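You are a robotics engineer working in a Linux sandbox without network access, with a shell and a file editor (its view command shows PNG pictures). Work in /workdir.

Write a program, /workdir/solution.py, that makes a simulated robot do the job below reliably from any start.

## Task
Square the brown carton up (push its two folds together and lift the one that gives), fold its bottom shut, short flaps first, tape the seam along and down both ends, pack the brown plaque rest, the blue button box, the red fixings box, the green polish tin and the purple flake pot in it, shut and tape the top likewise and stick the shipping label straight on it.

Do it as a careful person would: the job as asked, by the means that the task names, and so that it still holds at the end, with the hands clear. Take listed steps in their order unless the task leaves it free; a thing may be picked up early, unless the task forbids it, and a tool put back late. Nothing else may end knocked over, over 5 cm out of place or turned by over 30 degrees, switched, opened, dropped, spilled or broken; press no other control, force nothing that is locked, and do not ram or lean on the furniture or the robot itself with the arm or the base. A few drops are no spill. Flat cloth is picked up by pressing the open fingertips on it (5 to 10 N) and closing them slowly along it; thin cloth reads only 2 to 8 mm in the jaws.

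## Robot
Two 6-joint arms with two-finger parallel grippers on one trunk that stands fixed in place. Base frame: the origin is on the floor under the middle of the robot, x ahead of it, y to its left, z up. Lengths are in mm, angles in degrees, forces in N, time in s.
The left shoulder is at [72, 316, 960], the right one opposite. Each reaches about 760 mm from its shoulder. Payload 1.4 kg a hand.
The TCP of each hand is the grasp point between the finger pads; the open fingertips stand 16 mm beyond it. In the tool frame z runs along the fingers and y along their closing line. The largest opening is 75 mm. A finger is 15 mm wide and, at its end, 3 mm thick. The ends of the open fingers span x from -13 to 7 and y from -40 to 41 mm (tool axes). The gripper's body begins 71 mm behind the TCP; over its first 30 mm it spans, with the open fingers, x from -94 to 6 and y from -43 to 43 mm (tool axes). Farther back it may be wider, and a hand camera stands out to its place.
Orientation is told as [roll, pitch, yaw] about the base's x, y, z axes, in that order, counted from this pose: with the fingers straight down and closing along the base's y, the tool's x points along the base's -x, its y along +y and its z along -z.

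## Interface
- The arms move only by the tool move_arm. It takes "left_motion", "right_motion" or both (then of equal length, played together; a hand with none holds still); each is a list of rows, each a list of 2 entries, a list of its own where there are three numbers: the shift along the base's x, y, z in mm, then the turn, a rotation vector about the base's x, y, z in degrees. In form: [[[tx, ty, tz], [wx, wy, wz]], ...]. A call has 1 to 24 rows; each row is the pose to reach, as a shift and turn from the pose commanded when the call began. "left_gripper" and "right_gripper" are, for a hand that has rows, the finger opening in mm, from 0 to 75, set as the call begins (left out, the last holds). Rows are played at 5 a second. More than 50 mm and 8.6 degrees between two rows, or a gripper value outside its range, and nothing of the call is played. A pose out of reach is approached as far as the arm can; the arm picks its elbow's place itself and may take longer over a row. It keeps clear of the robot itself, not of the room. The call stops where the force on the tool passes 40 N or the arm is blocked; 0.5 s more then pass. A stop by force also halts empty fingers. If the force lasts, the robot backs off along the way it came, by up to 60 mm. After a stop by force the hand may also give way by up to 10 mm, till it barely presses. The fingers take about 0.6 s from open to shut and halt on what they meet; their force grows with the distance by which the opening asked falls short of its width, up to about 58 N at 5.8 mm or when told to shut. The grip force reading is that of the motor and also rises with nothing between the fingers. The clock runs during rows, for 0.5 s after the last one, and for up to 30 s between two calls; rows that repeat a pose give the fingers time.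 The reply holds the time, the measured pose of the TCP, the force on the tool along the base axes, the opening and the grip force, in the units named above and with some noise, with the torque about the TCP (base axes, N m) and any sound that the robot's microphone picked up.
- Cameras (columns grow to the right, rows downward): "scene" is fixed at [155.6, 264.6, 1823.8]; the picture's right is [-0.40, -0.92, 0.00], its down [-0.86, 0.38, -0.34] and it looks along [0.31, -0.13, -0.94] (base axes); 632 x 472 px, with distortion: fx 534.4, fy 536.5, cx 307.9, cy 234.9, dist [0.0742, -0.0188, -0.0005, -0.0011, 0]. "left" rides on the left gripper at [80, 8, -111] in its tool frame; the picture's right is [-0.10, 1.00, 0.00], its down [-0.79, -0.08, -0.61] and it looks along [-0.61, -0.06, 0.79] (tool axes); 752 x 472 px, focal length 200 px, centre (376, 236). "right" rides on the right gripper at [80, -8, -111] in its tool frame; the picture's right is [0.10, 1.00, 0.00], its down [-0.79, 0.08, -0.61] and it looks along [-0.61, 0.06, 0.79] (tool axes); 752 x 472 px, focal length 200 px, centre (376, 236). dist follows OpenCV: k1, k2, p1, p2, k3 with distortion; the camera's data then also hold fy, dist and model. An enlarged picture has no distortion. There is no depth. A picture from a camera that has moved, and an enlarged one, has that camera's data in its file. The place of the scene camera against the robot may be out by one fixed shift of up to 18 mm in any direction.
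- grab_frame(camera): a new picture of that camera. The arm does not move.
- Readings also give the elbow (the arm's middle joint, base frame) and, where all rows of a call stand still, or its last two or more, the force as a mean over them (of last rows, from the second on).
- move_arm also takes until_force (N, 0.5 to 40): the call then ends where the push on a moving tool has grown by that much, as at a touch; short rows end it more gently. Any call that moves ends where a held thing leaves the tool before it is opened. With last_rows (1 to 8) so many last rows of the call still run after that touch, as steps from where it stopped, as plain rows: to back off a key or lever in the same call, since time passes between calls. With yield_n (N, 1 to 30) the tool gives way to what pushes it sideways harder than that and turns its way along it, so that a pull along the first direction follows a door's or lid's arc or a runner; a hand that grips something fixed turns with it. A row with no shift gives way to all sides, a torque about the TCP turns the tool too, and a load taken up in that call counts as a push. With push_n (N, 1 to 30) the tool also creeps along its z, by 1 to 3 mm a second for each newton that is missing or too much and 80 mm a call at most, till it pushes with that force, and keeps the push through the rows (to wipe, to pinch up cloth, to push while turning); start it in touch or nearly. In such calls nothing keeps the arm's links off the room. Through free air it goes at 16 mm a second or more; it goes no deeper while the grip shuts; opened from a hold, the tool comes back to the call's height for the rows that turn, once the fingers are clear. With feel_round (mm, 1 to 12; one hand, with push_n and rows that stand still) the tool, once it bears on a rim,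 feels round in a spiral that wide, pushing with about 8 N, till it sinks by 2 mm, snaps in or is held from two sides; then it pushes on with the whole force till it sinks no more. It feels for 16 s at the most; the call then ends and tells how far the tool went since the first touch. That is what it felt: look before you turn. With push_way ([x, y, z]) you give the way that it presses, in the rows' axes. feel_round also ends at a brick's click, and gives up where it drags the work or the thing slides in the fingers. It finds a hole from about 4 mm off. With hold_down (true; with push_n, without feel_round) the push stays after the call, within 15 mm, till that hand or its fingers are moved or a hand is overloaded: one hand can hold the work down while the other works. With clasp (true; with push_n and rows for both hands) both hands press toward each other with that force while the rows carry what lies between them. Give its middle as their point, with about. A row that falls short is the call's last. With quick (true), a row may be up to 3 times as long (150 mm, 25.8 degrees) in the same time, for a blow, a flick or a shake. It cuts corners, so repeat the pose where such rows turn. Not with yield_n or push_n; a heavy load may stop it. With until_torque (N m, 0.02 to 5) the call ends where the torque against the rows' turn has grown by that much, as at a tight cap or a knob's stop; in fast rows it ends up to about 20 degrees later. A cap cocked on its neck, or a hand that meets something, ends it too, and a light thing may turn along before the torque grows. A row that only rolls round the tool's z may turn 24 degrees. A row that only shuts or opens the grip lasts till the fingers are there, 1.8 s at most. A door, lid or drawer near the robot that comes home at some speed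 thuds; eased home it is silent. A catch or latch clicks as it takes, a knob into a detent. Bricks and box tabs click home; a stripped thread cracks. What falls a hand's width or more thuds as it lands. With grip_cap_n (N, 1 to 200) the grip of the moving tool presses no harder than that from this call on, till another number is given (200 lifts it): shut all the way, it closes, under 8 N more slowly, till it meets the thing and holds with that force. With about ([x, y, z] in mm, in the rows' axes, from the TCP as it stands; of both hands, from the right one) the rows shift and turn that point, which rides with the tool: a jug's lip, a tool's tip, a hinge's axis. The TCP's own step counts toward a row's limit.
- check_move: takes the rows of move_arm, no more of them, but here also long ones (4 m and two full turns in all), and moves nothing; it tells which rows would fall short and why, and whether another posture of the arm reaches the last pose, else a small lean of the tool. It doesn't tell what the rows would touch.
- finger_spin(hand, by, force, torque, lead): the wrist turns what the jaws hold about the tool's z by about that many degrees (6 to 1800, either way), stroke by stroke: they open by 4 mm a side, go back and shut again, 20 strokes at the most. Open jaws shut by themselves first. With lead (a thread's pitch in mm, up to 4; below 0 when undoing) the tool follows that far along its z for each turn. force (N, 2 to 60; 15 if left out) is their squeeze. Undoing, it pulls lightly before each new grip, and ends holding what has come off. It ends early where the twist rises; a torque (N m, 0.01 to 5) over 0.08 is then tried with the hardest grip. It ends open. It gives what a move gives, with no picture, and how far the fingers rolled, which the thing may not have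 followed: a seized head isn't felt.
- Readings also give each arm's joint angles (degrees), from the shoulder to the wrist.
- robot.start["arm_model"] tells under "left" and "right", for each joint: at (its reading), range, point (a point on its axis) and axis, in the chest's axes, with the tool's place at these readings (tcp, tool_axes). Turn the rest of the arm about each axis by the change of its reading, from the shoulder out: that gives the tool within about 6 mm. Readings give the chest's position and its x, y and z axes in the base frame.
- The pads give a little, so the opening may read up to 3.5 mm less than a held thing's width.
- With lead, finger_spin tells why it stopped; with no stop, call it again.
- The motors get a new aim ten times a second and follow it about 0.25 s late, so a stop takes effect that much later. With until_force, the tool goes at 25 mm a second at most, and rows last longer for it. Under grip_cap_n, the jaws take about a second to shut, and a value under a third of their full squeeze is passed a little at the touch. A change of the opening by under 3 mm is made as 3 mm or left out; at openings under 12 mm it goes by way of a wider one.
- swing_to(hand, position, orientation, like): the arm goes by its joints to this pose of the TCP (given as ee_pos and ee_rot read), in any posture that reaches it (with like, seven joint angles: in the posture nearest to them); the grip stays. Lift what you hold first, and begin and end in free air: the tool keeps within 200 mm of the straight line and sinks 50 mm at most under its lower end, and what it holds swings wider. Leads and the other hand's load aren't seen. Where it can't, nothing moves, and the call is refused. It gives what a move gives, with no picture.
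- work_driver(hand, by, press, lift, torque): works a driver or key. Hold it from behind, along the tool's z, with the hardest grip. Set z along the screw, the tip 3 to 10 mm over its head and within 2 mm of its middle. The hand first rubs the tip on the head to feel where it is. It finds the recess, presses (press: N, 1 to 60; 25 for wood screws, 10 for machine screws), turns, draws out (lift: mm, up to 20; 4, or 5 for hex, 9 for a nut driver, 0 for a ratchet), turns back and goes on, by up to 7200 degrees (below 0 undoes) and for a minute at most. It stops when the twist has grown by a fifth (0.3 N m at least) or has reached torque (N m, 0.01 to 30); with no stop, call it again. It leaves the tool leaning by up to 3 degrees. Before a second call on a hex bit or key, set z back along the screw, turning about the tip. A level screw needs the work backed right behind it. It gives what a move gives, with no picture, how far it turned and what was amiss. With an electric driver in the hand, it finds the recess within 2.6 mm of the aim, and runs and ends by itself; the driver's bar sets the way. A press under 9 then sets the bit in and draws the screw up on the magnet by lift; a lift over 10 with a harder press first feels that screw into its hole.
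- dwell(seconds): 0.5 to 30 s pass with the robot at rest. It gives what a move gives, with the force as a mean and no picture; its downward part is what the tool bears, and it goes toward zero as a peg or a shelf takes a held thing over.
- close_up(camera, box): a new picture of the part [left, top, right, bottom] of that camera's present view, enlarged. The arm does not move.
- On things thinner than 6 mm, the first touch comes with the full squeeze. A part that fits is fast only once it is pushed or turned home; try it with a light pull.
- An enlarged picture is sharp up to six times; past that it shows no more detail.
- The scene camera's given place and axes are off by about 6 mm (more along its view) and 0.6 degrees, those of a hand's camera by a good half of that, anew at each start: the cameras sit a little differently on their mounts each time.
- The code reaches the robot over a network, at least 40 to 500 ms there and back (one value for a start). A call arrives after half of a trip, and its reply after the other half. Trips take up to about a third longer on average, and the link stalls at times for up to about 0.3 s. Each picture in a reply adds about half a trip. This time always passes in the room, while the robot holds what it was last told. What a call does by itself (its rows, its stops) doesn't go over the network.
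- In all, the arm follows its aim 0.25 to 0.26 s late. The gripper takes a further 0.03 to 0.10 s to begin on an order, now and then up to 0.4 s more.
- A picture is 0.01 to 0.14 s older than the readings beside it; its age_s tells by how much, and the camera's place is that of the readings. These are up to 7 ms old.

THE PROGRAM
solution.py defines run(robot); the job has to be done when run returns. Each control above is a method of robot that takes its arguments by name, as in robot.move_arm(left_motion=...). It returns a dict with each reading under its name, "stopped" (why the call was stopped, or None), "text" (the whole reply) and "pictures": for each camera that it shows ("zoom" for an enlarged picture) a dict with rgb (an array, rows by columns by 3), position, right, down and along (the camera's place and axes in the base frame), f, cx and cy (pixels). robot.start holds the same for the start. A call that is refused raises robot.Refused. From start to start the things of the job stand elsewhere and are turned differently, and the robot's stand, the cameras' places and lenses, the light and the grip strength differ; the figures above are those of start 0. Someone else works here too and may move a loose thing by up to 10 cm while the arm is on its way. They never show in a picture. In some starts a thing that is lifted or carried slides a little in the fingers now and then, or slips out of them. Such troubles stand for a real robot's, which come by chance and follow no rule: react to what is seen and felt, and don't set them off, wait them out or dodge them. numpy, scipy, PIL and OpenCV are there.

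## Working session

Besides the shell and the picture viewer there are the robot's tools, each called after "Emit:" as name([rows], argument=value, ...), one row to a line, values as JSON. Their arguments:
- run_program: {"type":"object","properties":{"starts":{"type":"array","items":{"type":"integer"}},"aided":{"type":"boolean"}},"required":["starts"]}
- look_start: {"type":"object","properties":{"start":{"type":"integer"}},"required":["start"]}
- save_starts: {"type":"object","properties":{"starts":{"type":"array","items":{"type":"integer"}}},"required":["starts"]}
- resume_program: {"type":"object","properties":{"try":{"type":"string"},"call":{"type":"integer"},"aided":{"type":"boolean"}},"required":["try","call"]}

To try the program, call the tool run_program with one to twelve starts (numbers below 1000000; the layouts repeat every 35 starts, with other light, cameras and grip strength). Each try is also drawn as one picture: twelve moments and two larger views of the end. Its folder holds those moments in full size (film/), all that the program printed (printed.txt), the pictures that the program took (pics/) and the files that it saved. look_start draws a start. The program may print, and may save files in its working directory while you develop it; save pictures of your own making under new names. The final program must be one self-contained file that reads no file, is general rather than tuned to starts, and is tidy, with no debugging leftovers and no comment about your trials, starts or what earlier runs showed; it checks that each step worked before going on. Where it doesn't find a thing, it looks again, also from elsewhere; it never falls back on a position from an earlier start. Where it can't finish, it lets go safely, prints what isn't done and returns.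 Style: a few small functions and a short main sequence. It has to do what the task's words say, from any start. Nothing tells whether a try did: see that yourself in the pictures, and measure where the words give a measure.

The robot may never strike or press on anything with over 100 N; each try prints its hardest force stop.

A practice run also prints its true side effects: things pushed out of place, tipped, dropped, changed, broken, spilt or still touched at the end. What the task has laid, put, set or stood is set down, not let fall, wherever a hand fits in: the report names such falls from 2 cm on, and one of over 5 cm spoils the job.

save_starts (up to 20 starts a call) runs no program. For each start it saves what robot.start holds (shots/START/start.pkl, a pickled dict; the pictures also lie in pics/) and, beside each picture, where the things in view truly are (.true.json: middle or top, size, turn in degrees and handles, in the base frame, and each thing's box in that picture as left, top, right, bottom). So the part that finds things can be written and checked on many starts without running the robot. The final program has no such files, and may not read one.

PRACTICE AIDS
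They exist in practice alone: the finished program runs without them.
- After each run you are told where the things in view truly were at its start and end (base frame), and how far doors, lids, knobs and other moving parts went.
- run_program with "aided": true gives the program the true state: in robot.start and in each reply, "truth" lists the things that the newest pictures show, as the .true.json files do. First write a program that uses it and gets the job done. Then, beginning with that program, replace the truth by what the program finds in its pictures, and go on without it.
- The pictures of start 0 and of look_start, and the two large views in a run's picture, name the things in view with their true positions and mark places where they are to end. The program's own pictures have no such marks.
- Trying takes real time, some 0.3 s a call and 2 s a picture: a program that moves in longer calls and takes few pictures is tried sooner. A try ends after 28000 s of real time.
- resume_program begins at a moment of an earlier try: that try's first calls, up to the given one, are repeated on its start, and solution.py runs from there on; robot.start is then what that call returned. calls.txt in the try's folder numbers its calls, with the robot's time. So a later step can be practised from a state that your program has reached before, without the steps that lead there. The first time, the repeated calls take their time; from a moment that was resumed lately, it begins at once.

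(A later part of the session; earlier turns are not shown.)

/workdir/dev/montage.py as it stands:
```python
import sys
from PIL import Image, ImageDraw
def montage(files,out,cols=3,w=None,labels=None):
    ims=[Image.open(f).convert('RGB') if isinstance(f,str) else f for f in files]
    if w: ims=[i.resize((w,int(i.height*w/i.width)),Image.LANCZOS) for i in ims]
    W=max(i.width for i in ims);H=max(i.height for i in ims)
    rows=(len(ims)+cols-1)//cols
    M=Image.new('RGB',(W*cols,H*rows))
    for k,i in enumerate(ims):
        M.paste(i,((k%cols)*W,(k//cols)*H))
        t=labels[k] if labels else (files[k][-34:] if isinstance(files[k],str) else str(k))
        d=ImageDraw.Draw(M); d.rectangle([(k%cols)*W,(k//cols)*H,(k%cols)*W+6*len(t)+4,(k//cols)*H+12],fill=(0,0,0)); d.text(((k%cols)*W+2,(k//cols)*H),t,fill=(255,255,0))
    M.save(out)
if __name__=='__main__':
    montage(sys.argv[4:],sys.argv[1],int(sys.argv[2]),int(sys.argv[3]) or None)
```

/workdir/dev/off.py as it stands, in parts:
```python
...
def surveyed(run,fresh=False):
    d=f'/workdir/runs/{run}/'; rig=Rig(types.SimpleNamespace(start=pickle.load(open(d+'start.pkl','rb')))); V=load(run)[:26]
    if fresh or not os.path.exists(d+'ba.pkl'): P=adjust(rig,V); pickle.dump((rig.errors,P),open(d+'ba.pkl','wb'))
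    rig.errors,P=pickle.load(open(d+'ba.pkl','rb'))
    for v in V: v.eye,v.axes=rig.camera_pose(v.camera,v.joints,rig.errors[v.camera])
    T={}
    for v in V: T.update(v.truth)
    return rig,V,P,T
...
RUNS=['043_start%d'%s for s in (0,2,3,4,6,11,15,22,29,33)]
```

```bash
cd /workdir/dev; cat src/1_core.py
```

```text
"""Erects, tapes, packs and labels a carton with two light arms.

Units are mm, degrees and N. Places are in the base frame, with heights counted from the table top.
"""
from collections import namedtuple

import cv2
import numpy as np
from scipy.optimize import least_squares
from scipy.sparse import coo_matrix
from scipy.sparse.csgraph import connected_components
from scipy.spatial.transform import Rotation

X, Y, Z = np.eye(3)
ZERO = np.zeros(3)
SIDE = {"left": 1, "right": -1}


class Failed(Exception):
    """A step did not work."""


class Stopped(Failed):
    """An arm ran into something."""


# ---------------------------------------------------------------- geometry

def vec(*values):
    return np.array(values, float)


def unit(v):
    return v / np.linalg.norm(v, axis=-1, keepdims=True)


def cos(angle):
    return np.cos(np.radians(angle))


def sin(angle):
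    return np.sin(np.radians(angle))


def turn(rotation_vector):
    return Rotation.from_rotvec(rotation_vector, degrees=True).as_matrix()


def turn_of(matrix):
    return Rotation.from_matrix(matrix).as_rotvec(degrees=True)


def axes(z, x):
    """The frame with this z axis whose x axis is nearest to x."""
    z = unit(z)
    x = unit(x - z * (x @ z))
    return np.column_stack([x, np.cross(z, x), z])


def wrap(angle, period=360):
    return (angle + period / 2) % period - period / 2


class Place(namedtuple("Place", "x y yaw")):
    """Where a thing stands on the table."""

    @property
    def axes(self):
        return turn(self.yaw * Z)

    def at(self, x=0, y=0, z=0):
        return vec(self.x, self.y, 0) + self.axes @ vec(x, y, z)

    def moved(self, x=0, y=0, yaw=0):
        return Place(*self.at(x, y)[:2], self.yaw + yaw)

    def near(self, other, distance, angle=180):
        return np.linalg.norm(self.at() - other.at()) <= distance and abs(wrap(self.yaw - other.yaw)) <= angle


# ---------------------------------------------------------------- arm model

DOWN = np.diag([-1.0, 1.0, -1.0])
TIP = vec(0, 0, 16)
TIP_EDGE = vec(7, 0, 16)
WRIST_TO_TCP = vec(44, 0, 166.3)
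SHOULDER, UPPER_ARM, FOREARM, WRIST, ELBOW_BEND = 20, 264, 252.25, 74, 13.765
JOINT_LOW, JOINT_HIGH = vec(-146, -86, 25, -86, 5, -116), vec(171, 116, 173, 86, 175, 116)
JOINT_ROOM = vec(2, 2, 19, 3, 4, 3), vec(2, 2, 2, 3, 4, 3)
JOINT_STIFFNESS = vec(110, 110, 110, 17, 17, 14) * np.radians(1000)

# The tool's point `at` is to be at `point` and to push there with `force`.
Aim = namedtuple("Aim", "point axes force at", defaults=(ZERO, TIP))


def chain(hand, q):
    """TCP, tool axes, and a point and the direction of each joint's axis."""
    s = SIDE[hand]
    out = vec(cos(q[0]), -s * sin(q[0]), 0)
    across = vec(-out[1], out[0], 0)
    pitch = q[1] + q[2] + q[3]
    links = [vec(60, 300 * s, 960), SHOULDER * out]
    for length, angle in ((UPPER_ARM, q[1]), (FOREARM, q[1] + q[2] - ELBOW_BEND), (WRIST, pitch), (0, 0)):
        links.append(length * (out * sin(angle) + Z * cos(angle)))
    points = np.cumsum(links, axis=0)
    normal, ahead = out * cos(pitch) - Z * sin(pitch), out * sin(pitch) + Z * cos(pitch)
    z = ahead * sin(q[4]) - s * across * cos(q[4])
    y = across * sin(q[4]) + s * ahead * cos(q[4])
    c, r = cos(q[5]), -s * sin(q[5])
    tool = np.column_stack([c * normal + r * y, c * y - r * normal, z])
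    return points[-1] + tool @ WRIST_TO_TCP, tool, points, np.array([-s * Z, across, across, across, -s * normal, -s * z])


def forward(hand, q):
    return chain(hand, q)[:2]


def inverse(hand, tcp, tool):
    s = SIDE[hand]
    wrist = tcp - tool @ WRIST_TO_TCP - vec(60, 300 * s, 960)
    azimuth = np.degrees(np.arctan2(wrist[1], wrist[0]))
    pitch, lean, roll = Rotation.from_matrix(turn(-azimuth * Z) @ tool).as_euler("YXZ", degrees=True)
    pitch = wrap(pitch - 150) + 150
    out, up = np.hypot(*wrist[:2]) - SHOULDER - WRIST * sin(pitch), wrist[2] - WRIST * cos(pitch)
    elbow = (out ** 2 + up ** 2 - UPPER_ARM ** 2 - FOREARM ** 2) / (2 * UPPER_ARM * FOREARM)
    elbow = np.degrees(np.arccos(np.clip(elbow, -1, 1)))
    lift = np.degrees(np.arctan2(out, up) - np.arctan2(FOREARM * sin(elbow), UPPER_ARM + FOREARM * cos(elbow)))
    elbow += ELBOW_BEND
    return vec(-s * azimuth, lift, elbow, pitch - lift - elbow, 90 - s * lean, -s * roll)


def torques(hand, q, force, at):
    tcp, tool, points, directions = chain(hand, q)
    return (np.cross(tcp + tool @ at - points, force) * directions).sum(1)


def sag(hand, q):
    """Play and bending of the joints under the hand's weight."""
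    lever = torques(hand, q, -Z, vec(-44, 0, -130))
    return vec(0, 0, 0, .2, .3, 0) * np.tanh(lever / 15) + vec(0, .3, .2, 0, 0, 0) * lever / 300


# ---------------------------------------------------------------- cameras

class View:
    """A picture with its camera's data."""
    joints, opening = None, 0

    def __init__(self, camera, picture):
        self.camera, self.rgb = camera, np.asarray(picture["rgb"], np.uint8)
        self.focal = vec(picture["f"], picture.get("fy", picture["f"]))
        self.centre = vec(picture["cx"], picture["cy"]) - .5
        self.lens = vec(*picture.get("dist", [0] * 5))
        self.size = vec(*self.rgb.shape[1::-1])
        self.eye = vec(*picture["position"])
        self.axes = Rotation.from_matrix(np.column_stack([picture[k] for k in ("right", "down", "along")])).as_matrix()

    def pixels(self, points):
        d = (points - self.eye) @ self.axes
        depth = np.maximum(d[..., 2], 1e-3)
        x, y = d[..., 0] / depth, d[..., 1] / depth
        if self.lens.any():
            k1, k2, p1, p2, k3 = self.lens
            r = np.minimum(x * x + y * y, 1.5)
            gain = 1 + r * (k1 + r * (k2 + r * k3))
            x, y = x * gain + 2 * p1 * x * y + p2 * (r + 2 * x * x), y * gain + 2 * p2 * x * y + p1 * (r + 2 * y * y)
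        return np.clip(np.stack([x, y], -1) * self.focal + self.centre, -1e4, 1e4).astype(np.float32)

    def shows(self, pixels):
        """Which pixels lie in the picture and are not hidden by the camera's own hand."""
        u, v = pixels[..., 0], pixels[..., 1]
        shown = (u >= 1) & (v >= 1) & (u <= self.size[0] - 2) & (v <= self.size[1] - 2)
        if self.camera in SIDE:
            x, y = (u - self.centre[0]) / self.focal[0], (v - self.centre[1]) / self.focal[1]
            shown &= (y < -.15) | (abs(x) > .17 + self.opening / 290 + .7 * y)
        return shown


def sample(image, pixels):
    return cv2.remap(image, pixels, None, cv2.INTER_LINEAR, borderMode=cv2.BORDER_REPLICATE)


# ---------------------------------------------------------------- the robot, with its errors taken out

class Rig:
    def __init__(self, robot):
        self.robot, self.reply, self.heard = robot, robot.start, ""
        self.table = 740 * Z
        self.errors = {"left": np.zeros(12), "right": np.zeros(12), "scene": np.zeros(6)}
        self.load = {hand: (0, ZERO) for hand in SIDE}
        self.wide = {camera: View(camera, picture) for camera, picture in robot.start["pictures"].items()}
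        self.mount = {}
        for hand in SIDE:
            tcp, tool = self.read_pose(hand)
            self.mount[hand] = tool.T @ (self.wide[hand].eye - tcp), tool.T @ self.wide[hand].axes
        self.take_over()

    def call(self, control, **arguments):
        try:
            reply = getattr(self.robot, control)(**arguments)
        except self.robot.Refused as refusal:
            raise Stopped(f"{control} was refused: {refusal}")
        if "left_ee_pos" in reply:
            self.reply = reply
        self.heard += " ".join(line for line in reply.get("text", "").split("\n") if "heard" in line)
        return reply

    def read_pose(self, hand):
        tool = Rotation.from_euler("xyz", self.reply[hand + "_ee_rot"], degrees=True).as_matrix() @ DOWN
        return vec(*self.reply[hand + "_ee_pos"]), tool

    def read_joints(self, hand):
        return np.delete(self.reply[hand + "_joint angles"], 2)

    def width(self, hand):
        return self.reply[hand + "_width"]

    def true_pose(self, hand, q):
        tcp, tool = forward(hand, q + self.errors[hand][:6] + sag(hand, q))
        return tcp - self.table, tool

    def where(self, hand, at=TIP):
        tcp, tool = self.true_pose(hand, self.read_joints(hand))
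        return tcp + tool @ at

    def posture(self, hand, q):
        tcp, tool = self.true_pose(hand, q)
        return Aim(tcp + tool @ TIP, tool)

    def take_over(self):
        """Goes on from where the arms are."""
        self.joints = {hand: self.read_joints(hand) for hand in SIDE}
        self.sent = {hand: self.read_pose(hand) for hand in SIDE}
        self.aim = {hand: self.posture(hand, self.joints[hand]) for hand in SIDE}
        self.adrift = True

    def solve(self, hand, aim):
        """The joint command for an aim. Out of reach, the tool leans and the point is kept."""
        point, offset = aim.point + self.table, self.errors[hand][:6]
        low, high = JOINT_LOW + JOINT_ROOM[0] + offset, JOINT_HIGH - JOINT_ROOM[1] + offset

        def miss(q):
            tcp, tool = forward(hand, q)
            return np.r_[tcp + tool @ aim.at - point, .3 * turn_of(tool @ aim.axes.T)]

        q = inverse(hand, point - aim.axes @ aim.at, aim.axes)
        if (q < low).any() or (q > high).any():
            q = least_squares(miss, np.clip(q, low + 1, high - 1), bounds=(low, high), ftol=1e-4).x
        weight, middle = self.load[hand]
        give = (torques(hand, q, aim.force, aim.at) + torques(hand, q, weight * Z, middle)) / JOINT_STIFFNESS
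        return np.clip(q - offset - sag(hand, q) + give, JOINT_LOW, JOINT_HIGH)

    def play(self, paths, grip=None, rest=0):
        """Runs through lists of joint commands, of one length for both hands."""
        rows = {hand: [] for hand in paths}
        for goals in zip(*paths.values()):
            count = 1
            while True:
                leg = {hand: [forward(hand, q) for q in np.linspace(self.joints[hand], goal, count + 1)]
                       for hand, goal in zip(paths, goals)}
                longest = max(stride(a, b, 44, 8) for poses in leg.values() for a, b in zip(poses, poses[1:]))
                if longest <= 1:
                    break
                count = int(np.ceil(count * longest))
            for hand, goal in zip(paths, goals):
                rows[hand] += leg[hand][1:]
                self.joints[hand] = goal
        rows = {hand: poses + poses[-1:] * rest for hand, poses in rows.items()}
        for first in range(0, max(map(len, rows.values())), 24):
            arguments = {}
            for hand in rows:
                (tcp, tool), part = self.sent[hand], rows[hand][first:first + 24]
                arguments[hand + "_motion"] = [[(p - tcp).tolist(), turn_of(r @ tool.T).tolist()] for p, r in part]
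                if grip is not None and first == 0:
                    arguments[hand + "_gripper"] = float(grip)
                self.sent[hand] = part[-1]
            self.check(self.call("move_arm", **arguments))

    def check(self, reply):
        self.adrift |= "out of reach" in reply["text"]
        if reply["stopped"]:
            self.take_over()
            raise Stopped(reply["stopped"])

    def move(self, step=40, grip=None, rest=0, **ways):
        """Moves along straight lines through each hand's aims, by at most `step` a row."""
        paths = {hand: [] for hand in ways}
        for i in range(max(map(len, ways.values()))):
            legs = {}
            for hand, way in ways.items():
                old, new = self.aim[hand], way[min(i, len(way) - 1)]
                legs[hand] = old._replace(point=old.point + old.axes @ (new.at - old.at)), new
                self.aim[hand] = new
            count = max(1, int(np.ceil(max(stride(*leg, step, 7) for leg in legs.values()))))
            for hand, leg in legs.items():
                paths[hand] += [self.solve(hand, between(*leg, (k + 1) / count)) for k in range(count)]
        self.play(paths, grip, rest)

    def both(self, aim, stages, **options):
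        """Moves both hands through aim(hand, *stage)."""
        self.move(**{hand: [aim(hand, *stage) for stage in stages] for hand in SIDE}, **options)

    def swing(self, grip=None, rest=0, **aims):
        """Goes through free air by the joints."""
        self.aim.update(aims)
        self.play({hand: [self.solve(hand, aim)] for hand, aim in aims.items()}, grip, rest)

    def shifted(self, hand, *shifts):
        return [self.aim[hand]._replace(point=self.aim[hand].point + shift, force=ZERO) for shift in shifts]

    def settle(self):
        """After a stop, makes the commanded poses known again by absolute moves on the spot."""
        if self.adrift:
            self.adrift = False
            for hand, q in self.joints.items():
                tcp, tool = self.sent[hand] = forward(hand, q)
                angles = Rotation.from_matrix(tool @ DOWN).as_euler("xyz", degrees=True)
                self.check(self.call("swing_to", hand=hand, position=tcp.tolist(), orientation=angles.tolist(),
                                     like=np.insert(q, 2, 0).tolist()))

    def camera_pose(self, camera, q, errors):
        if camera == "scene":
            return self.wide[camera].eye + errors[:3] - self.table, turn(errors[3:]) @ self.wide[camera].axes
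        tcp, tool = forward(camera, q + errors[:6] + sag(camera, q))
        eye, frame = self.mount[camera]
        return tcp + tool @ (eye + errors[6:9]) - self.table, tool @ turn(errors[9:]) @ frame

    def look(self, camera, points=None):
        """A new picture, enlarged to the part that holds these points."""
        q = self.read_joints(camera) if camera in SIDE else None
        eye, frame = self.camera_pose(camera, q, self.errors[camera])
        if points is None:
            view = View(camera, self.call("grab_frame", camera=camera)["pictures"][camera])
        else:
            wide, d = self.wide[camera], (points - eye) @ frame
            pixels = np.clip(d[:, :2] / np.maximum(d[:, 2:], 1) * wide.focal + wide.centre, 0, wide.size)
            half = wide.size * np.clip((np.ptp(pixels, axis=0) / wide.size).max(), 1 / 6, .98) / 2
            middle = np.clip((pixels.min(0) + pixels.max(0)) / 2, half, wide.size - half)
            box = np.r_[middle - half, middle + half].astype(int).tolist()
            view = View(camera, self.call("close_up", camera=camera, box=box)["pictures"]["zoom"])
        view.eye, view.axes, view.joints, view.opening = eye, frame, q, self.reply.get(camera + "_width", 0)
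        return view


def stride(a, b, distance, angle):
    return max(np.linalg.norm(b[0] - a[0]) / distance, np.linalg.norm(turn_of(b[1] @ a[1].T)) / angle)


def between(a, b, share):
    return Aim(a.point + share * (b.point - a.point), turn(share * turn_of(b.axes @ a.axes.T)) @ a.axes,
               a.force + share * (b.force - a.force), b.at)
```

```bash
cd /workdir/dev; cat src/2_calib.py src/3_vision.py; cat mk.py harness.py off.py
```

```text
# ---------------------------------------------------------------- self-calibration

SURVEY = [(-25, 35, 70, 65, 55, 5), (-15, -15, 135, 25, 75, -90), (15, 15, 100, 60, 75, -95),
          (35, 15, 110, 55, 130, -105), (30, -15, 135, 10, 120, -100), (35, -10, 75, 60, 105, -95),
          (5, 20, 75, 75, 70, 35), (15, 35, 70, 70, 105, 80), (5, 25, 100, 55, 40, 95), (0, 15, 130, -25, 40, 100)]
ARM_ERRORS = [2, .3, .3, 3, 3, 3] + [3] * 3 + [.3] * 3
SCENE_ERRORS = [15] * 3 + [1] * 3
FEATURE_PLANES = [(vec(800, 650, 17), -X, 1300, 620), (vec(870, 400, 310), -unit(vec(.53, 0, 1)), 900, 420)]


def features(view, corner, down, width, height):
    """SIFT features of the view as redrawn on a plane: place on it, descriptor, and ray in the camera."""
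    pixels = view.pixels(corner - np.arange(width)[None, :, None] * Y + np.arange(height)[:, None, None] * down)
    grey = sample(cv2.cvtColor(view.rgb, cv2.COLOR_RGB2GRAY), pixels)
    a, b = np.gradient(pixels[::4, ::4], 4, axis=(0, 1))
    sharp = abs(a[..., 0] * b[..., 1] - a[..., 1] * b[..., 0]) > .2 * np.sqrt((a * a + b * b).sum(-1))
    mask = cv2.erode(np.uint8(sharp & view.shows(pixels[::4, ::4])), np.ones((5, 5)))
    sift = cv2.SIFT_create(contrastThreshold=.015, edgeThreshold=8)
    found = sift.detect(grey, cv2.resize(mask, (width, height)))
    keys = {(round(k.pt[0]), round(k.pt[1])): k for k in found if 2.5 < k.size < 16}.values()
    if len(keys) < 3:
        return None
    for key in keys:
        key.angle = 0
    keys, descriptors = sift.compute(grey, list(keys))
    spots = np.array([key.pt for key in keys]) - .25
    return spots, descriptors, unit((corner - spots[:, :1] * Y + spots[:, 1:] * down - view.eye) @ view.axes)


def distances(a, b):
    return np.sqrt(np.maximum((a * a).sum(1)[:, None] + (b * b).sum(1) - 2 * a @ b.T, 0))


def matches(a, b):
    """Pairs of features that look alike and whose neighbours moved alike."""
    unlike = np.where(distances(a[0], b[0]) < 110, distances(a[1], b[1]), 1e4)
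    partner, ranked = unlike.argmin(1), np.sort(unlike, axis=1)
    mutual = unlike.argmin(0)[partner] == np.arange(len(partner))
    own = np.flatnonzero(mutual & (ranked[:, 0] < np.minimum(.6 * ranked[:, 1], 200)))
    shift, apart = a[0][own] - b[0][partner[own]], distances(a[0][own], a[0][own])
    own = own[((distances(shift, shift) < 1.5 + .08 * apart) & (apart < 90)).sum(1) >= 3]
    return np.column_stack([own, partner[own]])


def sightings(views):
    """For features seen three times or more: index of the view, index of the feature, ray."""
    seen_in, rays, pairs = [], [], [np.zeros((0, 2), int)]
    for plane in FEATURE_PLANES:
        earlier = []
        for i, view in enumerate(views):
            found = features(view, *plane)
            if found:
                pairs += [matches(found, other) + (len(rays), first) for first, other in earlier]
                earlier.append((len(rays), found))
                rays += list(found[2])
                seen_in += [i] * len(found[2])
    pairs = np.concatenate(pairs)
    if len(pairs) < 100:
        raise Failed("the cameras show too little to calibrate the arms")
    feature = connected_components(coo_matrix((np.ones(len(pairs)), pairs.T), (len(rays),) * 2), directed=False)[1]
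    keep = np.bincount(feature)[feature] >= 3
    return np.array(seen_in)[keep], np.unique(feature[keep], return_inverse=True)[1], np.array(rays)[keep]


def sums(index, values):
    total = np.zeros((index.max() + 1,) + values.shape[1:])
    np.add.at(total, index, values)
    return total


def across(directions):
    return np.eye(3) - directions[:, :, None] * directions[:, None, :]


def triangulate(feature, eyes, rays, weight, tolerance):
    """Points nearest to their rays, with a robust weight for each ray."""
    for _ in range(3):
        pull = across(rays) * weight[:, None, None]
        points = np.linalg.solve(sums(feature, pull) + 1e-9 * np.eye(3), sums(feature, pull @ eyes[..., None]))[..., 0]
        reach = np.maximum(np.linalg.norm(points[feature] - eyes, axis=1), 100)
        miss = 1000 * np.linalg.norm(unit(points[feature] - eyes) - rays, axis=1)
        weight = (1000 / reach / (1 + (miss / tolerance) ** 2)) ** 2
    return points, weight, reach, miss


def adjust(rig, views):
    """Bundle adjustment of joint offsets and camera mounts. Gives the well-seen feature points."""
    seen_in, feature, rays = sightings(views)
    spread = vec(*ARM_ERRORS * 2, *SCENE_ERRORS, *[.1] * 6 * len(views))
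    columns = {"left": np.arange(12), "right": np.arange(12, 24), "scene": np.arange(24, 30)}
    state, weight = np.zeros(len(spread)), np.ones(len(rays))
    for tolerance in (40, 20, 10, 10, 5, 5, 3, 3, 3, 2, 2, 2):
        poses, slopes = [], np.zeros((len(views), 6, len(state)))
        for i, view in enumerate(views):
            shared, own = columns[view.camera], np.arange(6) + 30 + 6 * i
            errors = state[shared]
            errors[:6] += state[own] * (view.camera in SIDE)
            poses.append(rig.camera_pose(view.camera, view.joints, errors))
            for column, nudge in zip(shared, np.eye(len(shared)) / 100):
                eye, frame = rig.camera_pose(view.camera, view.joints, errors + nudge)
                slopes[i, :, column] = 100 * np.r_[eye - poses[i][0], np.radians(turn_of(frame @ poses[i][1].T))]
            slopes[i][:, own] = slopes[i][:, shared[:6]] * (view.camera in SIDE)
        eyes, frames = (np.array(part)[seen_in] for part in zip(*poses))
        directions = (frames @ rays[..., None])[..., 0]
        points, weight, reach, miss = triangulate(feature, eyes, directions, weight, tolerance)
        towards = unit(points[feature] - eyes)
        by_point, root = across(towards), np.sqrt(weight)[:, None, None]
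        by_pose = np.concatenate([-by_point, np.cross(np.eye(3), directions[:, None]) * reach[:, None, None]], 2)
        system = root * np.concatenate([by_pose @ slopes[seen_in], ((towards - directions) * reach[:, None])[..., None]], 2)
        stiffness = sums(feature, by_point * root ** 2) + 1e-9 * np.eye(3)
        system -= root * by_point @ np.linalg.solve(stiffness, sums(feature, root * by_point @ system))[feature]
        system = system.reshape(-1, len(state) + 1)
        normal = system.T @ system
        state -= np.linalg.solve(normal[:-1, :-1] + np.diag(spread ** -2), normal[:-1, -1] + state / spread ** 2)
    if np.median(miss) > 5:
        raise Failed("the pictures do not agree with the arms' readings")
    rig.errors = {camera: state[index] for camera, index in columns.items()}
    return points[np.linalg.inv(stiffness)[:, 2, 2] < 1]


def survey(rig):
    """Pictures of the table from many postures of both arms."""
    views = []
    for q in SURVEY:
        rig.swing(grip=0, rest=2, **{hand: rig.posture(hand, vec(*q)) for hand in SIDE})
        rig.settle()
        views += [rig.look(hand) for hand in SIDE]
    stand_back(rig)
    views += [rig.look(camera) for camera in ("left", "right", "scene")]
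    return views + [rig.look("scene", np.array([(x, y + side, 0) for x in (300, 750) for side in (-200, 200)]))
                    for y in (-380, 0, 380)]


def watching(hand):
    return Aim(vec(300, 290 * SIDE[hand], 270), turn(-45 * SIDE[hand] * Z) @ turn(-15 * Y) @ DOWN)


def stand_back(rig, *hands):
    rig.swing(rest=1, **{hand: watching(hand) for hand in hands or SIDE})
    if not hands:
        rig.settle()


# ---------------------------------------------------------------- finding things

def overhead(views, height, middle=(480, 0), reach=(400, 720), size=2):
    """The median of all views, redrawn from straight above for things of this height."""
    rows, columns = (np.arange(-r, r + size, size) for r in reach)
    grid = np.stack(np.broadcast_arrays(middle[0] - rows[:, None], middle[1] - columns, height), -1)
    layers, count = [], 0
    for view in views:
        pixels = view.pixels(grid)
        shown = view.shows(pixels)[..., None]
        layers.append(np.where(shown, sample(view.rgb, pixels), 255))
        count = count + shown
    rgb = np.take_along_axis(np.sort(layers, axis=0), count[None] // 2, axis=0)[0]
    return View("overhead", dict(rgb=rgb, position=(*middle, height + 1e5), right=-Y, down=-X, along=-Z,
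                                 f=1e5 / size, cx=len(columns) / 2, cy=len(rows) / 2))


"""mk.py [harness file]: build solution.py (plus dev/lib.py for offline use)"""
import glob,sys
src=''.join(open(f).read() for f in sorted(glob.glob('/workdir/dev/src/*.py'))).rstrip()+'\n'
open('/workdir/dev/lib.py','w').write(src)
if len(sys.argv)>1: src+='\n\n'+open('/workdir/dev/harness.py').read()+'\n'+(sys.stdin.read() if sys.argv[1]=='-' else '')
open('/workdir/solution.py','w').write(src)
import sys,os,pickle,time
np.set_printoptions(precision=1,suppress=True,linewidth=170)
sys.stdout=open('log.txt','w',buffering=1)
H=dict(n=0,truth={},fresh={},t0=time.time())
_call=Rig.call; _look=Rig.look
def call(s,c,**k):
    H['n']+=1; r=_call(s,c,**k)
    notes=[l[:150] for l in r.get('text','').split('\n') if not l.startswith(('left_','right_','time','chest')) and 'joints allow' not in l and 'stops so far' not in l] if c not in('grab_frame','close_up') else []
    if notes: print('  NOTE',H['n'],notes)
    if r.get('truth') and c in('grab_frame','close_up'): H['fresh']={x['name'].replace('brown carton ','').replace('brown carton','carton'):x for x in r['truth']}; H['truth'].update(H['fresh'])
    return r
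def look(s,cam,points=None):
    v=_look(s,cam,points); v.n=H['n']; v.truth=H['fresh']; os.makedirs('pk',exist_ok=True)
    d=dict(v.__dict__); d['rgb']=cv2.imencode('.png',d['rgb'])[1]; pickle.dump(d,open('pk/%03d_%s.pkl'%(H['n'],cam),'wb')); return v
Rig.call=call; Rig.look=look
import sys,os,glob,pickle,time,types; sys.path.insert(0,'/workdir/dev')
import lib
from lib import *
from PIL import Image
from montage import montage
np.set_printoptions(precision=1,suppress=True,linewidth=170)
def loadv(f):
    v=View.__new__(View); v.__dict__=pickle.load(open(f,'rb')); v.rgb=cv2.imdecode(v.rgb,1); return v
def load(run,pat='*'): return [loadv(f) for f in sorted(glob.glob(f'/workdir/runs/{run}/pk/{pat}.pkl'))]
def surveyed(run,fresh=False):
    d=f'/workdir/runs/{run}/'; rig=Rig(types.SimpleNamespace(start=pickle.load(open(d+'start.pkl','rb')))); V=load(run)[:26]
    if fresh or not os.path.exists(d+'ba.pkl'): P=adjust(rig,V); pickle.dump((rig.errors,P),open(d+'ba.pkl','wb'))
    rig.errors,P=pickle.load(open(d+'ba.pkl','rb'))
    for v in V: v.eye,v.axes=rig.camera_pose(v.camera,v.joints,rig.errors[v.camera])
    T={}
    for v in V: T.update(v.truth)
    return rig,V,P,T
def show(ims,cols,width=None,labels=None,name='m1'): montage([Image.fromarray(np.uint8(np.clip(i,0,255))).convert('RGB') for i in ims],f'/workdir/view/{name}.png',cols,width,labels or ['']*len(ims))
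RUNS=['043_start%d'%s for s in (0,2,3,4,6,11,15,22,29,33)]
```

```bash
cd /workdir/dev; cat xlib.py; cat v2.py; cat lay.py; ls ../runs | tail -40
```

```text
import pickle,time,os
from kin import *
class Bot:
    def __init__(s,robot,cal):
        import sys; sys.stdout=open('log.txt','w',buffering=1)
        s.cal=pickle.load(open(f'/workdir/dev/cal_{cal}.pkl','rb')); s.off={'left':s.cal['x'][:6],'right':s.cal['x'][12:18]}; s.WR=rot(Z,s.cal['yaw']); s.Wt=s.cal['t']
        s.r=robot; s.last=robot.start; s.n=0; s.shots=[]
        if 'left_ee_pos' not in s.last: s.last=robot.dwell(seconds=0.5); s.n+=1
        s.cmd={h:s.pose(h) for h in SIGN}; s.scene=None
        if 'scene' in robot.start.get('pictures',{}): s.scene=robot.start['pictures']['scene']
    def resume(s,tr,call):
        st=pickle.load(open(f'/workdir/runs/{tr}/state.pkl','rb')); s.cmd=st['cmd'][call]; s.scene=st['scene']; s.n+=call; s.hist=st['cmd']
    hist={}
    def call(s,name,**k):
        s.n+=1
        r=getattr(s.r,name)(**k)
        if 'left_ee_pos' in r: s.last=r
        return r
    def mark(s,label=''):
        s.hist[s.n]=dict(s.cmd); pickle.dump(dict(cmd=s.hist,scene=s.scene),open('state.pkl','wb'))
        if label: print('== call',s.n,'t',s.last['time'],label)
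    def raw(s,h): return np.array(s.last[h+'_ee_pos']),from_rpy(s.last[h+'_ee_rot'])
    def pose(s,h):
        q=s.q(h); p,R=fk(h,q+s.off[h]+sag(h,q)); return s.WR@p+s.Wt,s.WR@R
    def joints(s,h,p,R):
        q,m=ik(h,s.WR.T@(np.asarray(p,float)-s.Wt),s.WR.T@R); q=q-s.off[h]-sag(h,q)
        return q,min((q-LIMITS[:,0]).min(),(LIMITS[:,1]-q).min(),q[2]-40)
    def order(s,h,p,R): return fk(h,s.joints(h,p,R)[0])
    def q(s,h): return six(s.last[h+'_joint angles'])
    def force(s,h): return np.array(s.last[h+'_wrist_force'])
    def swing(s,h,p,R):
        q,m=s.joints(h,p,R); po,Ro=fk(h,q)
        if m<1: print('  LIMIT swing',h,q,m)
        r=s.call('swing_to',hand=h,position=[float(x) for x in po],orientation=[float(x) for x in to_rpy(Ro)],like=[float(x) for x in np.insert(q,2,0)])
        s.cmd[h]=(np.array(p,float),R)
        if r['stopped']: print('STOP swing',r['stopped']); s.cmd[h]=s.pose(h)
        s.mark(); return r
    def move(s,left=None,right=None,step=40,turn=8,lg=None,rg=None,hold=0,**kw):
        W={h:(w if isinstance(w,list) else [w]) for h,w in (('left',left),('right',right)) if w is not None}
        G={h:g for h,g in (('left',lg),('right',rg)) if g is not None}
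        nw=max([len(w) for w in W.values()]+[1])
        for h in G: W.setdefault(h,[s.cmd[h]])
        for h in W: W[h]=W[h]+[W[h][-1]]*(nw-len(W[h]))
        path={h:[] for h in W}; cur={h:s.cmd[h] for h in W}
        for i in range(nw):
            D={h:(np.asarray(W[h][i][0],float)-cur[h][0],logv(W[h][i][1]@cur[h][1].T)) for h in W}
            n=max(1,int(np.ceil(max(max(np.linalg.norm(d)/step,np.linalg.norm(w)/turn) for d,w in D.values())-1e-6)))
            for h in W:
                path[h]+=[(cur[h][0]+D[h][0]*k/n,rotv(D[h][1]*k/n)@cur[h][1]) for k in range(1,n+1)]; cur[h]=path[h][-1]
        for h in W:
            path[h]+=[path[h][-1]]*hold
            ms=[s.joints(h,*x) for x in path[h]]; w=min(ms,key=lambda a:a[1])
            if w[1]<1: print('  LIMIT',h,w)
        N=len(next(iter(path.values())))
        for a in range(0,N,24):
            args=dict(kw)
            for h in W:
                p0,R0=s.order(h,*s.cmd[h]); args[h+'_motion']=[[(p-p0).tolist(),logv(R@R0.T).tolist()] for p,R in [s.order(h,*x) for x in path[h][a:a+24]]]
                if h in G and a==0: args[h+'_gripper']=float(G[h])
            r=s.call('move_arm',**args)
            for h in W: s.cmd[h]=path[h][min(a+24,N)-1]
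            notes=[l for l in r['text'].split('\n') if not l.startswith(('left_','right_','time','chest')) and 'joints allow' not in l and 'stops so far' not in l]
            if notes: print('  NOTE',s.n,notes)
            if r['stopped'] or 'out of reach' in r['text']:
                for h in W:
                    if r['stopped'] or h+' hand out of' in r['text']: s.cmd[h]=s.pose(h)
                if r['stopped']: break
        s.mark(); return r
    def rel(s,h,d,R=None): return (s.cmd[h][0]+np.asarray(d,float),s.cmd[h][1] if R is None else R)
    def show(s,*hs):
        for h in hs or SIGN:
            p,R=s.pose(h); print('  ',s.n,h[0],'p',p,'e',p-s.cmd[h][0],'er',logv(R@s.cmd[h][1].T),'F',s.force(h),'w',s.last[h+'_width'])
    def _keep(s,r,cam,key,label):
        pic=dict(r['pictures'][key]); pic.update(true={h:s.pose(h) for h in SIGN},cam=cam,n=s.n,label=label,truth=r.get('truth'),read={k:v for k,v in s.last.items() if k.startswith(('left','right'))},cmd=dict(s.cmd))
        from vis import cam_R
        x=s.cal['x']
        if cam=='scene': t=s.WR@(pic['position']+x[24:27])+s.Wt; R=s.WR@rotv(x[27:30])@cam_R(pic)
        else:
            y=x[:12] if cam=='left' else x[12:24]; p0,R0=s.raw(cam); p1,R1=s.pose(cam); dR=R1@rotv(y[6:9])@R0.T; t=p1+R1@y[9:12]+dR@(pic['position']-p0); R=dR@cam_R(pic)
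        pic.update(position=t,right=R[:,0],down=R[:,1],along=R[:,2])
        if key=='scene': s.scene=pic
        os.makedirs('pk',exist_ok=True); pickle.dump(pic,open('pk/%03d_%s.pkl'%(s.n,label or cam),'wb')); s.mark(); return pic
    def grab(s,cam,label=''): return s._keep(s.call('grab_frame',camera=cam),cam,cam,label)
    def zoom(s,cam,box,label=''): return s._keep(s.call('close_up',camera=cam,box=[int(b) for b in box]),cam,'zoom',label)
    def look(s,p,half,label='',cam='scene'):
        if cam=='scene': c=s.scene; W,H=632,472
        else:
            hp,R=s.pose(cam); g=SIGN[cam]; W,H=752,472
            c=dict(position=hp+R@V(80,8*g,-111),right=R@V(-.1*g,.995,0),down=R@V(-.786,-.079*g,-.61),along=R@V(-.607,-.06*g,.79),f=200,cx=376,cy=236)
        d=np.array(p)-c['position']; z=d@c['along']
        u=c['cx']+c['f']*(d@c['right'])/z; v=c['cy']+c['f']*(d@c['down'])/z; h=min(half*c['f']/abs(z),H/2); w=h*W/H
        u=np.clip(u,w,W-w); v=np.clip(v,h,H-h)
        return s.zoom(cam,[u-w,v-h,u+w,v+h],label)
def things(pic): return {x['name'].replace('brown carton ','').replace('brown carton','carton'):x for x in pic['truth']}
def carton(pic):
    T=things(pic); c=T.get('carton')
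    out=' carton %s yaw %s tilt %s'%(c['centre'],c['yaw'],c['tilt']) if c else ' carton ?'
    out+=' |'+' '.join('%s=%d'%(''.join(w[0] for w in n.split()),x['now']) for n,x in sorted(T.items()) if 'now' in x)
    print(out); return T

def tip(p,R,off=(0,0,16)): return np.asarray(p,float)-R@np.asarray(off,float),R
PARK={h:fk(h,V(-70,-20,100,70,90,0)) for h in SIGN}
KP=V(110,110,110,17,17,14)
cs=lambda a:(np.cos(np.radians(a)),np.sin(np.radians(a)))
def push(h,pose,F,at=(0,0,16)):
    q,_=ik(h,*pose); p,R,O,A=fk(h,q,True)
    return fk(h,q+np.degrees(np.einsum('ij,ij->i',np.cross((p+R@np.asarray(at,float)-O)/1000,F),A)/KP))
ROLLER=V(142,-47,0)
def gun_grip(phi,gx=-70): return V(gx,-18,0),rot(Y,-phi)@DOWN
def gun_R(t,d):
    """gun axes for travel t on a level face, into-surface angle d"""
    x=-Z*cs(d)[0]+t*cs(d)[1]; return frame(np.cross(Z,t),x=x)
def gun_pose(grip,roller,t,d):
    G=gun_R(t,d); return roller+G@(grip[0]-ROLLER),G@grip[1]
def loads(h,pose,L):
    q,_=ik(h,*pose); p,R,O,A=fk(h,q,True)
    return fk(h,q+sum(np.degrees(np.einsum('ij,ij->i',np.cross((p+R@np.asarray(at,float)-O)/1000,F),A)/KP) for F,at in L))
def gun_cmd(g,pose,F=V(0,0,0),w=3.3):
    return loads('right',pose,[(w*Z,g[1].T@(V(35,-5,0)-g[0])),(F,g[1].T@(ROLLER-g[0]))])
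def roller_at(b,g):
    p,R=b.pose('right'); return p+R@g[1].T@(ROLLER-g[0])
def clasp(h,c,pitch,F=0,gap=0,yaw=0,beta=32,half=123.5):
    v=V(cs(pitch)[1],0,cs(pitch)[0]); n=-SIGN[h]*Y; Rc=rot(Z,yaw); R=Rc@frame(n*cs(beta)[0]+v*cs(beta)[1],x=n); n=Rc@n
    return push(h,tip(c-(half+gap)*n,R,(7,0,16)),F*n,(7,0,16))
def side_R(h,tilt,yaw=0):
    n=-SIGN[h]*rot(Z,yaw)@Y; return frame(n*cs(tilt)[1]-Z*cs(tilt)[0],x=-n)
def flap(h,c,yaw,half,a,F=0,off=0,r=60,hy=None):
    tilt=np.interp(a,[0,90,135,160],[60,45,30,10])
    n=-SIGN[h]*rot(Z,yaw)@Y; u=n*cs(a)[1]+Z*cs(a)[0]; m=-n*cs(a)[0]+Z*cs(a)[1]
    return push(h,tip(c-half*n+r*u+(3.5+off)*m,side_R(h,tilt,SIGN[h]*15 if hy is None else hy),(7,0,16)),-F*m)
def centre(T):
    for a,b in (('left wall','right wall'),('carton','back wall')):
        if a in T and b in T: return (np.array(T[a]['centre'])+T[b]['centre'])/2
def peek(b,h,eye,at,q0=None):
    """pose that puts the hand camera near eye with at in view and the fingers high"""
    from scipy.optimize import minimize
    def cost(q):
        p,R=fk(h,q); cam=p+R@V(80,0,-111); return 3e3*(1-unit(at-cam)@R@unit([-.1,0,1]))+((cam-eye)**2).sum()*.3+max(0,800-p[2])**2
    lim=np.c_[LIMITS[:,0]+6,LIMITS[:,1]-6]; lim[2,0]=45
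    r=min((minimize(cost,q,bounds=lim) for q in (V(20,40,60,30,40,0),V(20,40,60,30,40,90),V(20,40,60,30,40,-90))),key=lambda r:r.fun); return fk(h,r.x)
def spin(h,c,a,hn,ha,off,a0=0):
    R=rot(X,-SIGN[h]*45)@DOWN
    R=rot(Z,(a-90)*2/3-10 if h=='right' else 0)@R
    return tip(c+rot(Z,a0+a)@V(hn+off,ha,0)*SIGN[h],R)
from off import *
ims=[]
for r in ('043_start15','043_start3'):
    rig,V,P,T=surveyed(r)
    for n,z in (('carton',10),('red tape gun',65),('red tape gun',52),('shipping label',87),('green polish tin',35),('purple flake pot',50)):
        c=T[n]['centre']; print(n,c,T[n]['yaw'])
        if n=='carton': o=overhead(V,z,(c[0],c[1]-85),(220,220),1).rgb
        else: o=overhead(V,z,c[:2],(165,165),.75).rgb
        o=o.copy(); o[220,::4]=0; o[::4,220]=0; ims.append(o)
show(ims[:8],4)
import json,pickle,numpy as np
def truth(s):
    T={}
    for c in ('scene','left','right'):
        for x in json.load(open(f'/workdir/shots/{s}/pics/000_{c}.true.json'))['things']: T.setdefault(x['name'],x)
    return T
def start(s): return pickle.load(open(f'/workdir/shots/{s}/start.pkl','rb'))
if __name__=='__main__':
  names=set()
  for s in range(35):
    T=truth(s); d=start(s); names|=set(T)
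    def f(n):
        x=T.get(n)
        if not x: return '      -        '
        c=x.get('centre',x.get('top')); return '%4d %4d %3d %4d'%(c[0],c[1],c[2],x['yaw'])
    p=d['pictures']['scene']
    print('%2d'%s,'C',f('brown carton inside'),'|G',f('red tape gun'),'|L',f('shipping label'),'|tin',f('green polish tin'),'|cam',p['position'].round().astype(int),int(p['f']))
  print(names)
013_start7
014_start29
015_start29
016_start29
017_start29
018_start29
019_start29
020_start29
021_start29
022_start29
023_start29
024_start29
025_start29
026_start29
027_start29
028_start29
029_start29
030_start29
031_start29
032_start29
033_start29
034_start29
035_start29
036_start29
037_start29
038_start29
039_start29
040_start29
041_start29
042_start29
043_start0
043_start11
043_start15
043_start2
043_start22
043_start29
043_start3
043_start33
043_start4
043_start6
```

```bash
cd /workdir/dev; python - <<E
from off import *
rig,V,P,T=surveyed(RUNS[0])
for k,v in T.items(): print(k,{a:b for a,b in v.items() if a not in('name','box')})
print([(v.n,v.camera) for v in V])
E
```

```text
carton {'centre': [487.0, 133.0, 742.0], 'size': [240.0, 101.0, 4.0], 'yaw': -90.0, 'tilt': 0, 'foot_top_z': [740.0, 743.0]}
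brown plaque rest {'centre': [454.0, 527.0, 767.0], 'size': [130.0, 42.0, 24.0], 'yaw': 67.0, 'tilt': 0, 'foot_top_z': [755.0, 779.0]}
inside {'top': [442.0, 133.0, 828.0], 'size': [228.0, 158.0], 'yaw': -90.0}
blue button box {'centre': [656.0, 390.0, 769.0], 'size': [100.0, 56.0, 28.0], 'yaw': 67.0, 'tilt': 0, 'foot_top_z': [755.0, 783.0]}
red fixings box {'centre': [612.0, 502.0, 770.0], 'size': [62.0, 42.0, 30.0], 'yaw': 67.0, 'tilt': 0, 'foot_top_z': [755.0, 785.0]}
green polish tin {'centre': [507.0, 460.0, 766.0], 'size': [54.0, 54.0, 22.0], 'yaw': 67.0, 'tilt': 0, 'foot_top_z': [755.0, 777.0]}
purple flake pot {'centre': [567.0, 407.0, 774.0], 'size': [44.0, 44.0, 38.0], 'yaw': 67.0, 'tilt': 0, 'foot_top_z': [755.0, 793.0]}
shipping label {'centre': [465.0, -407.0, 830.0], 'size': [76.0, 114.0, 0.0], 'yaw': -88.0, 'tilt': 0, 'foot_top_z': [829.0, 831.0]}
label feeder {'centre': [491.0, -406.0, 792.0], 'size': [120.0, 118.0, 75.0], 'yaw': -88.0, 'tilt': 0, 'foot_top_z': [755.0, 830.0]}
packing board {'centre': [507.0, -334.0, 747.0], 'size': [280.0, 340.0, 15.0], 'yaw': -88.0, 'tilt': 0, 'foot_top_z': [740.0, 755.0]}
red tape gun {'centre': [502.0, -248.0, 784.0], 'size': [307.0, 125.0, 58.0], 'yaw': 2.0, 'tilt': 0, 'foot_top_z': [755.0, 813.0], 'handles': [[410.0, -269.0, 784.0]]}
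order board {'centre': [569.0, 466.0, 747.0], 'size': [200.0, 320.0, 15.0], 'yaw': 67.0, 'tilt': 0, 'foot_top_z': [740.0, 755.0]}
left wall {'centre': [486.0, 168.0, 749.0], 'moves': 'turns', 'axis': [-1.0, -0.01, 0.0], 'pivot': [487.0, 83.0, 750.0], 'now': 2.0, 'shut_open': [90.0, 0.0]}
left bottom flap {'centre': [396.0, 168.0, 749.0], 'handles': [[362.0, 140.0, 750.0]], 'moves': 'turns', 'axis': [0.01, -1.0, 0.03], 'pivot': [440.0, 168.0, 749.0], 'now': 0.0, 'shut_open': [90.0, 0.0]}
left top flap {'centre': [576.0, 169.0, 749.0], 'handles': [[611.0, 169.0, 749.0]], 'moves': 'turns', 'axis': [-0.01, 1.0, -0.03], 'pivot': [533.0, 169.0, 749.0], 'now': 0.0, 'shut_open': [90.0, 0.0]}
front bottom flap {'centre': [393.0, 132.0, 742.0], 'handles': [[358.0, 171.0, 742.0]], 'moves': 'turns', 'axis': [-0.01, 1.0, 0.0], 'pivot': [436.0, 133.0, 742.0], 'now': 0.0, 'shut_open': [90.0, 0.0]}
right bottom flap {'centre': [398.0, -73.0, 745.0], 'handles': [[363.0, -46.0, 744.0]], 'moves': 'turns', 'axis': [-0.01, 1.0, -0.03], 'pivot': [441.0, -72.0, 745.0], 'now': -0.0, 'shut_open': [90.0, 0.0]}
right wall {'centre': [488.0, -72.0, 745.0], 'moves': 'turns', 'axis': [-1.0, -0.01, 0.0], 'pivot': [488.0, 13.0, 743.0], 'now': 2.0, 'shut_open': [90.0, 0.0]}
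back bottom flap {'centre': [394.0, -38.0, 752.0], 'handles': [[360.0, -77.0, 752.0]], 'moves': 'turns', 'axis': [0.01, -1.0, 0.0], 'pivot': [437.0, -37.0, 752.0], 'now': 0.0, 'shut_open': [90.0, 0.0]}
front top flap {'centre': [580.0, 134.0, 742.0], 'handles': [[615.0, 134.0, 742.0]], 'moves': 'turns', 'axis': [0.01, -1.0, 0.0], 'pivot': [537.0, 133.0, 742.0], 'now': 0.0, 'shut_open': [90.0, 0.0]}
back wall {'centre': [488.0, -37.0, 752.0], 'moves': 'turns', 'axis': [-1.0, -0.01, 0.0], 'pivot': [489.0, -157.0, 750.0], 'now': 178.0, 'shut_open': [90.0, 0.0]}
back top flap {'centre': [582.0, -36.0, 752.0], 'handles': [[616.0, -36.0, 752.0]], 'moves': 'turns', 'axis': [-0.01, 1.0, 0.0], 'pivot': [539.0, -36.0, 752.0], 'now': 0.0, 'shut_open': [90.0, 0.0]}
[(4, 'left'), (5, 'right'), (7, 'left'), (8, 'right'), (10, 'left'), (11, 'right'), (13, 'left'), (14, 'right'), (16, 'left'), (17, 'right'), (19, 'left'), (20, 'right'), (23, 'left'), (24, 'right'), (26, 'left'), (27, 'right'), (29, 'left'), (30, 'right'), (32, 'left'), (33, 'right'), (35, 'left'), (36, 'right'), (37, 'scene'), (38, 'scene'), (39, 'scene'), (40, 'scene')]
```

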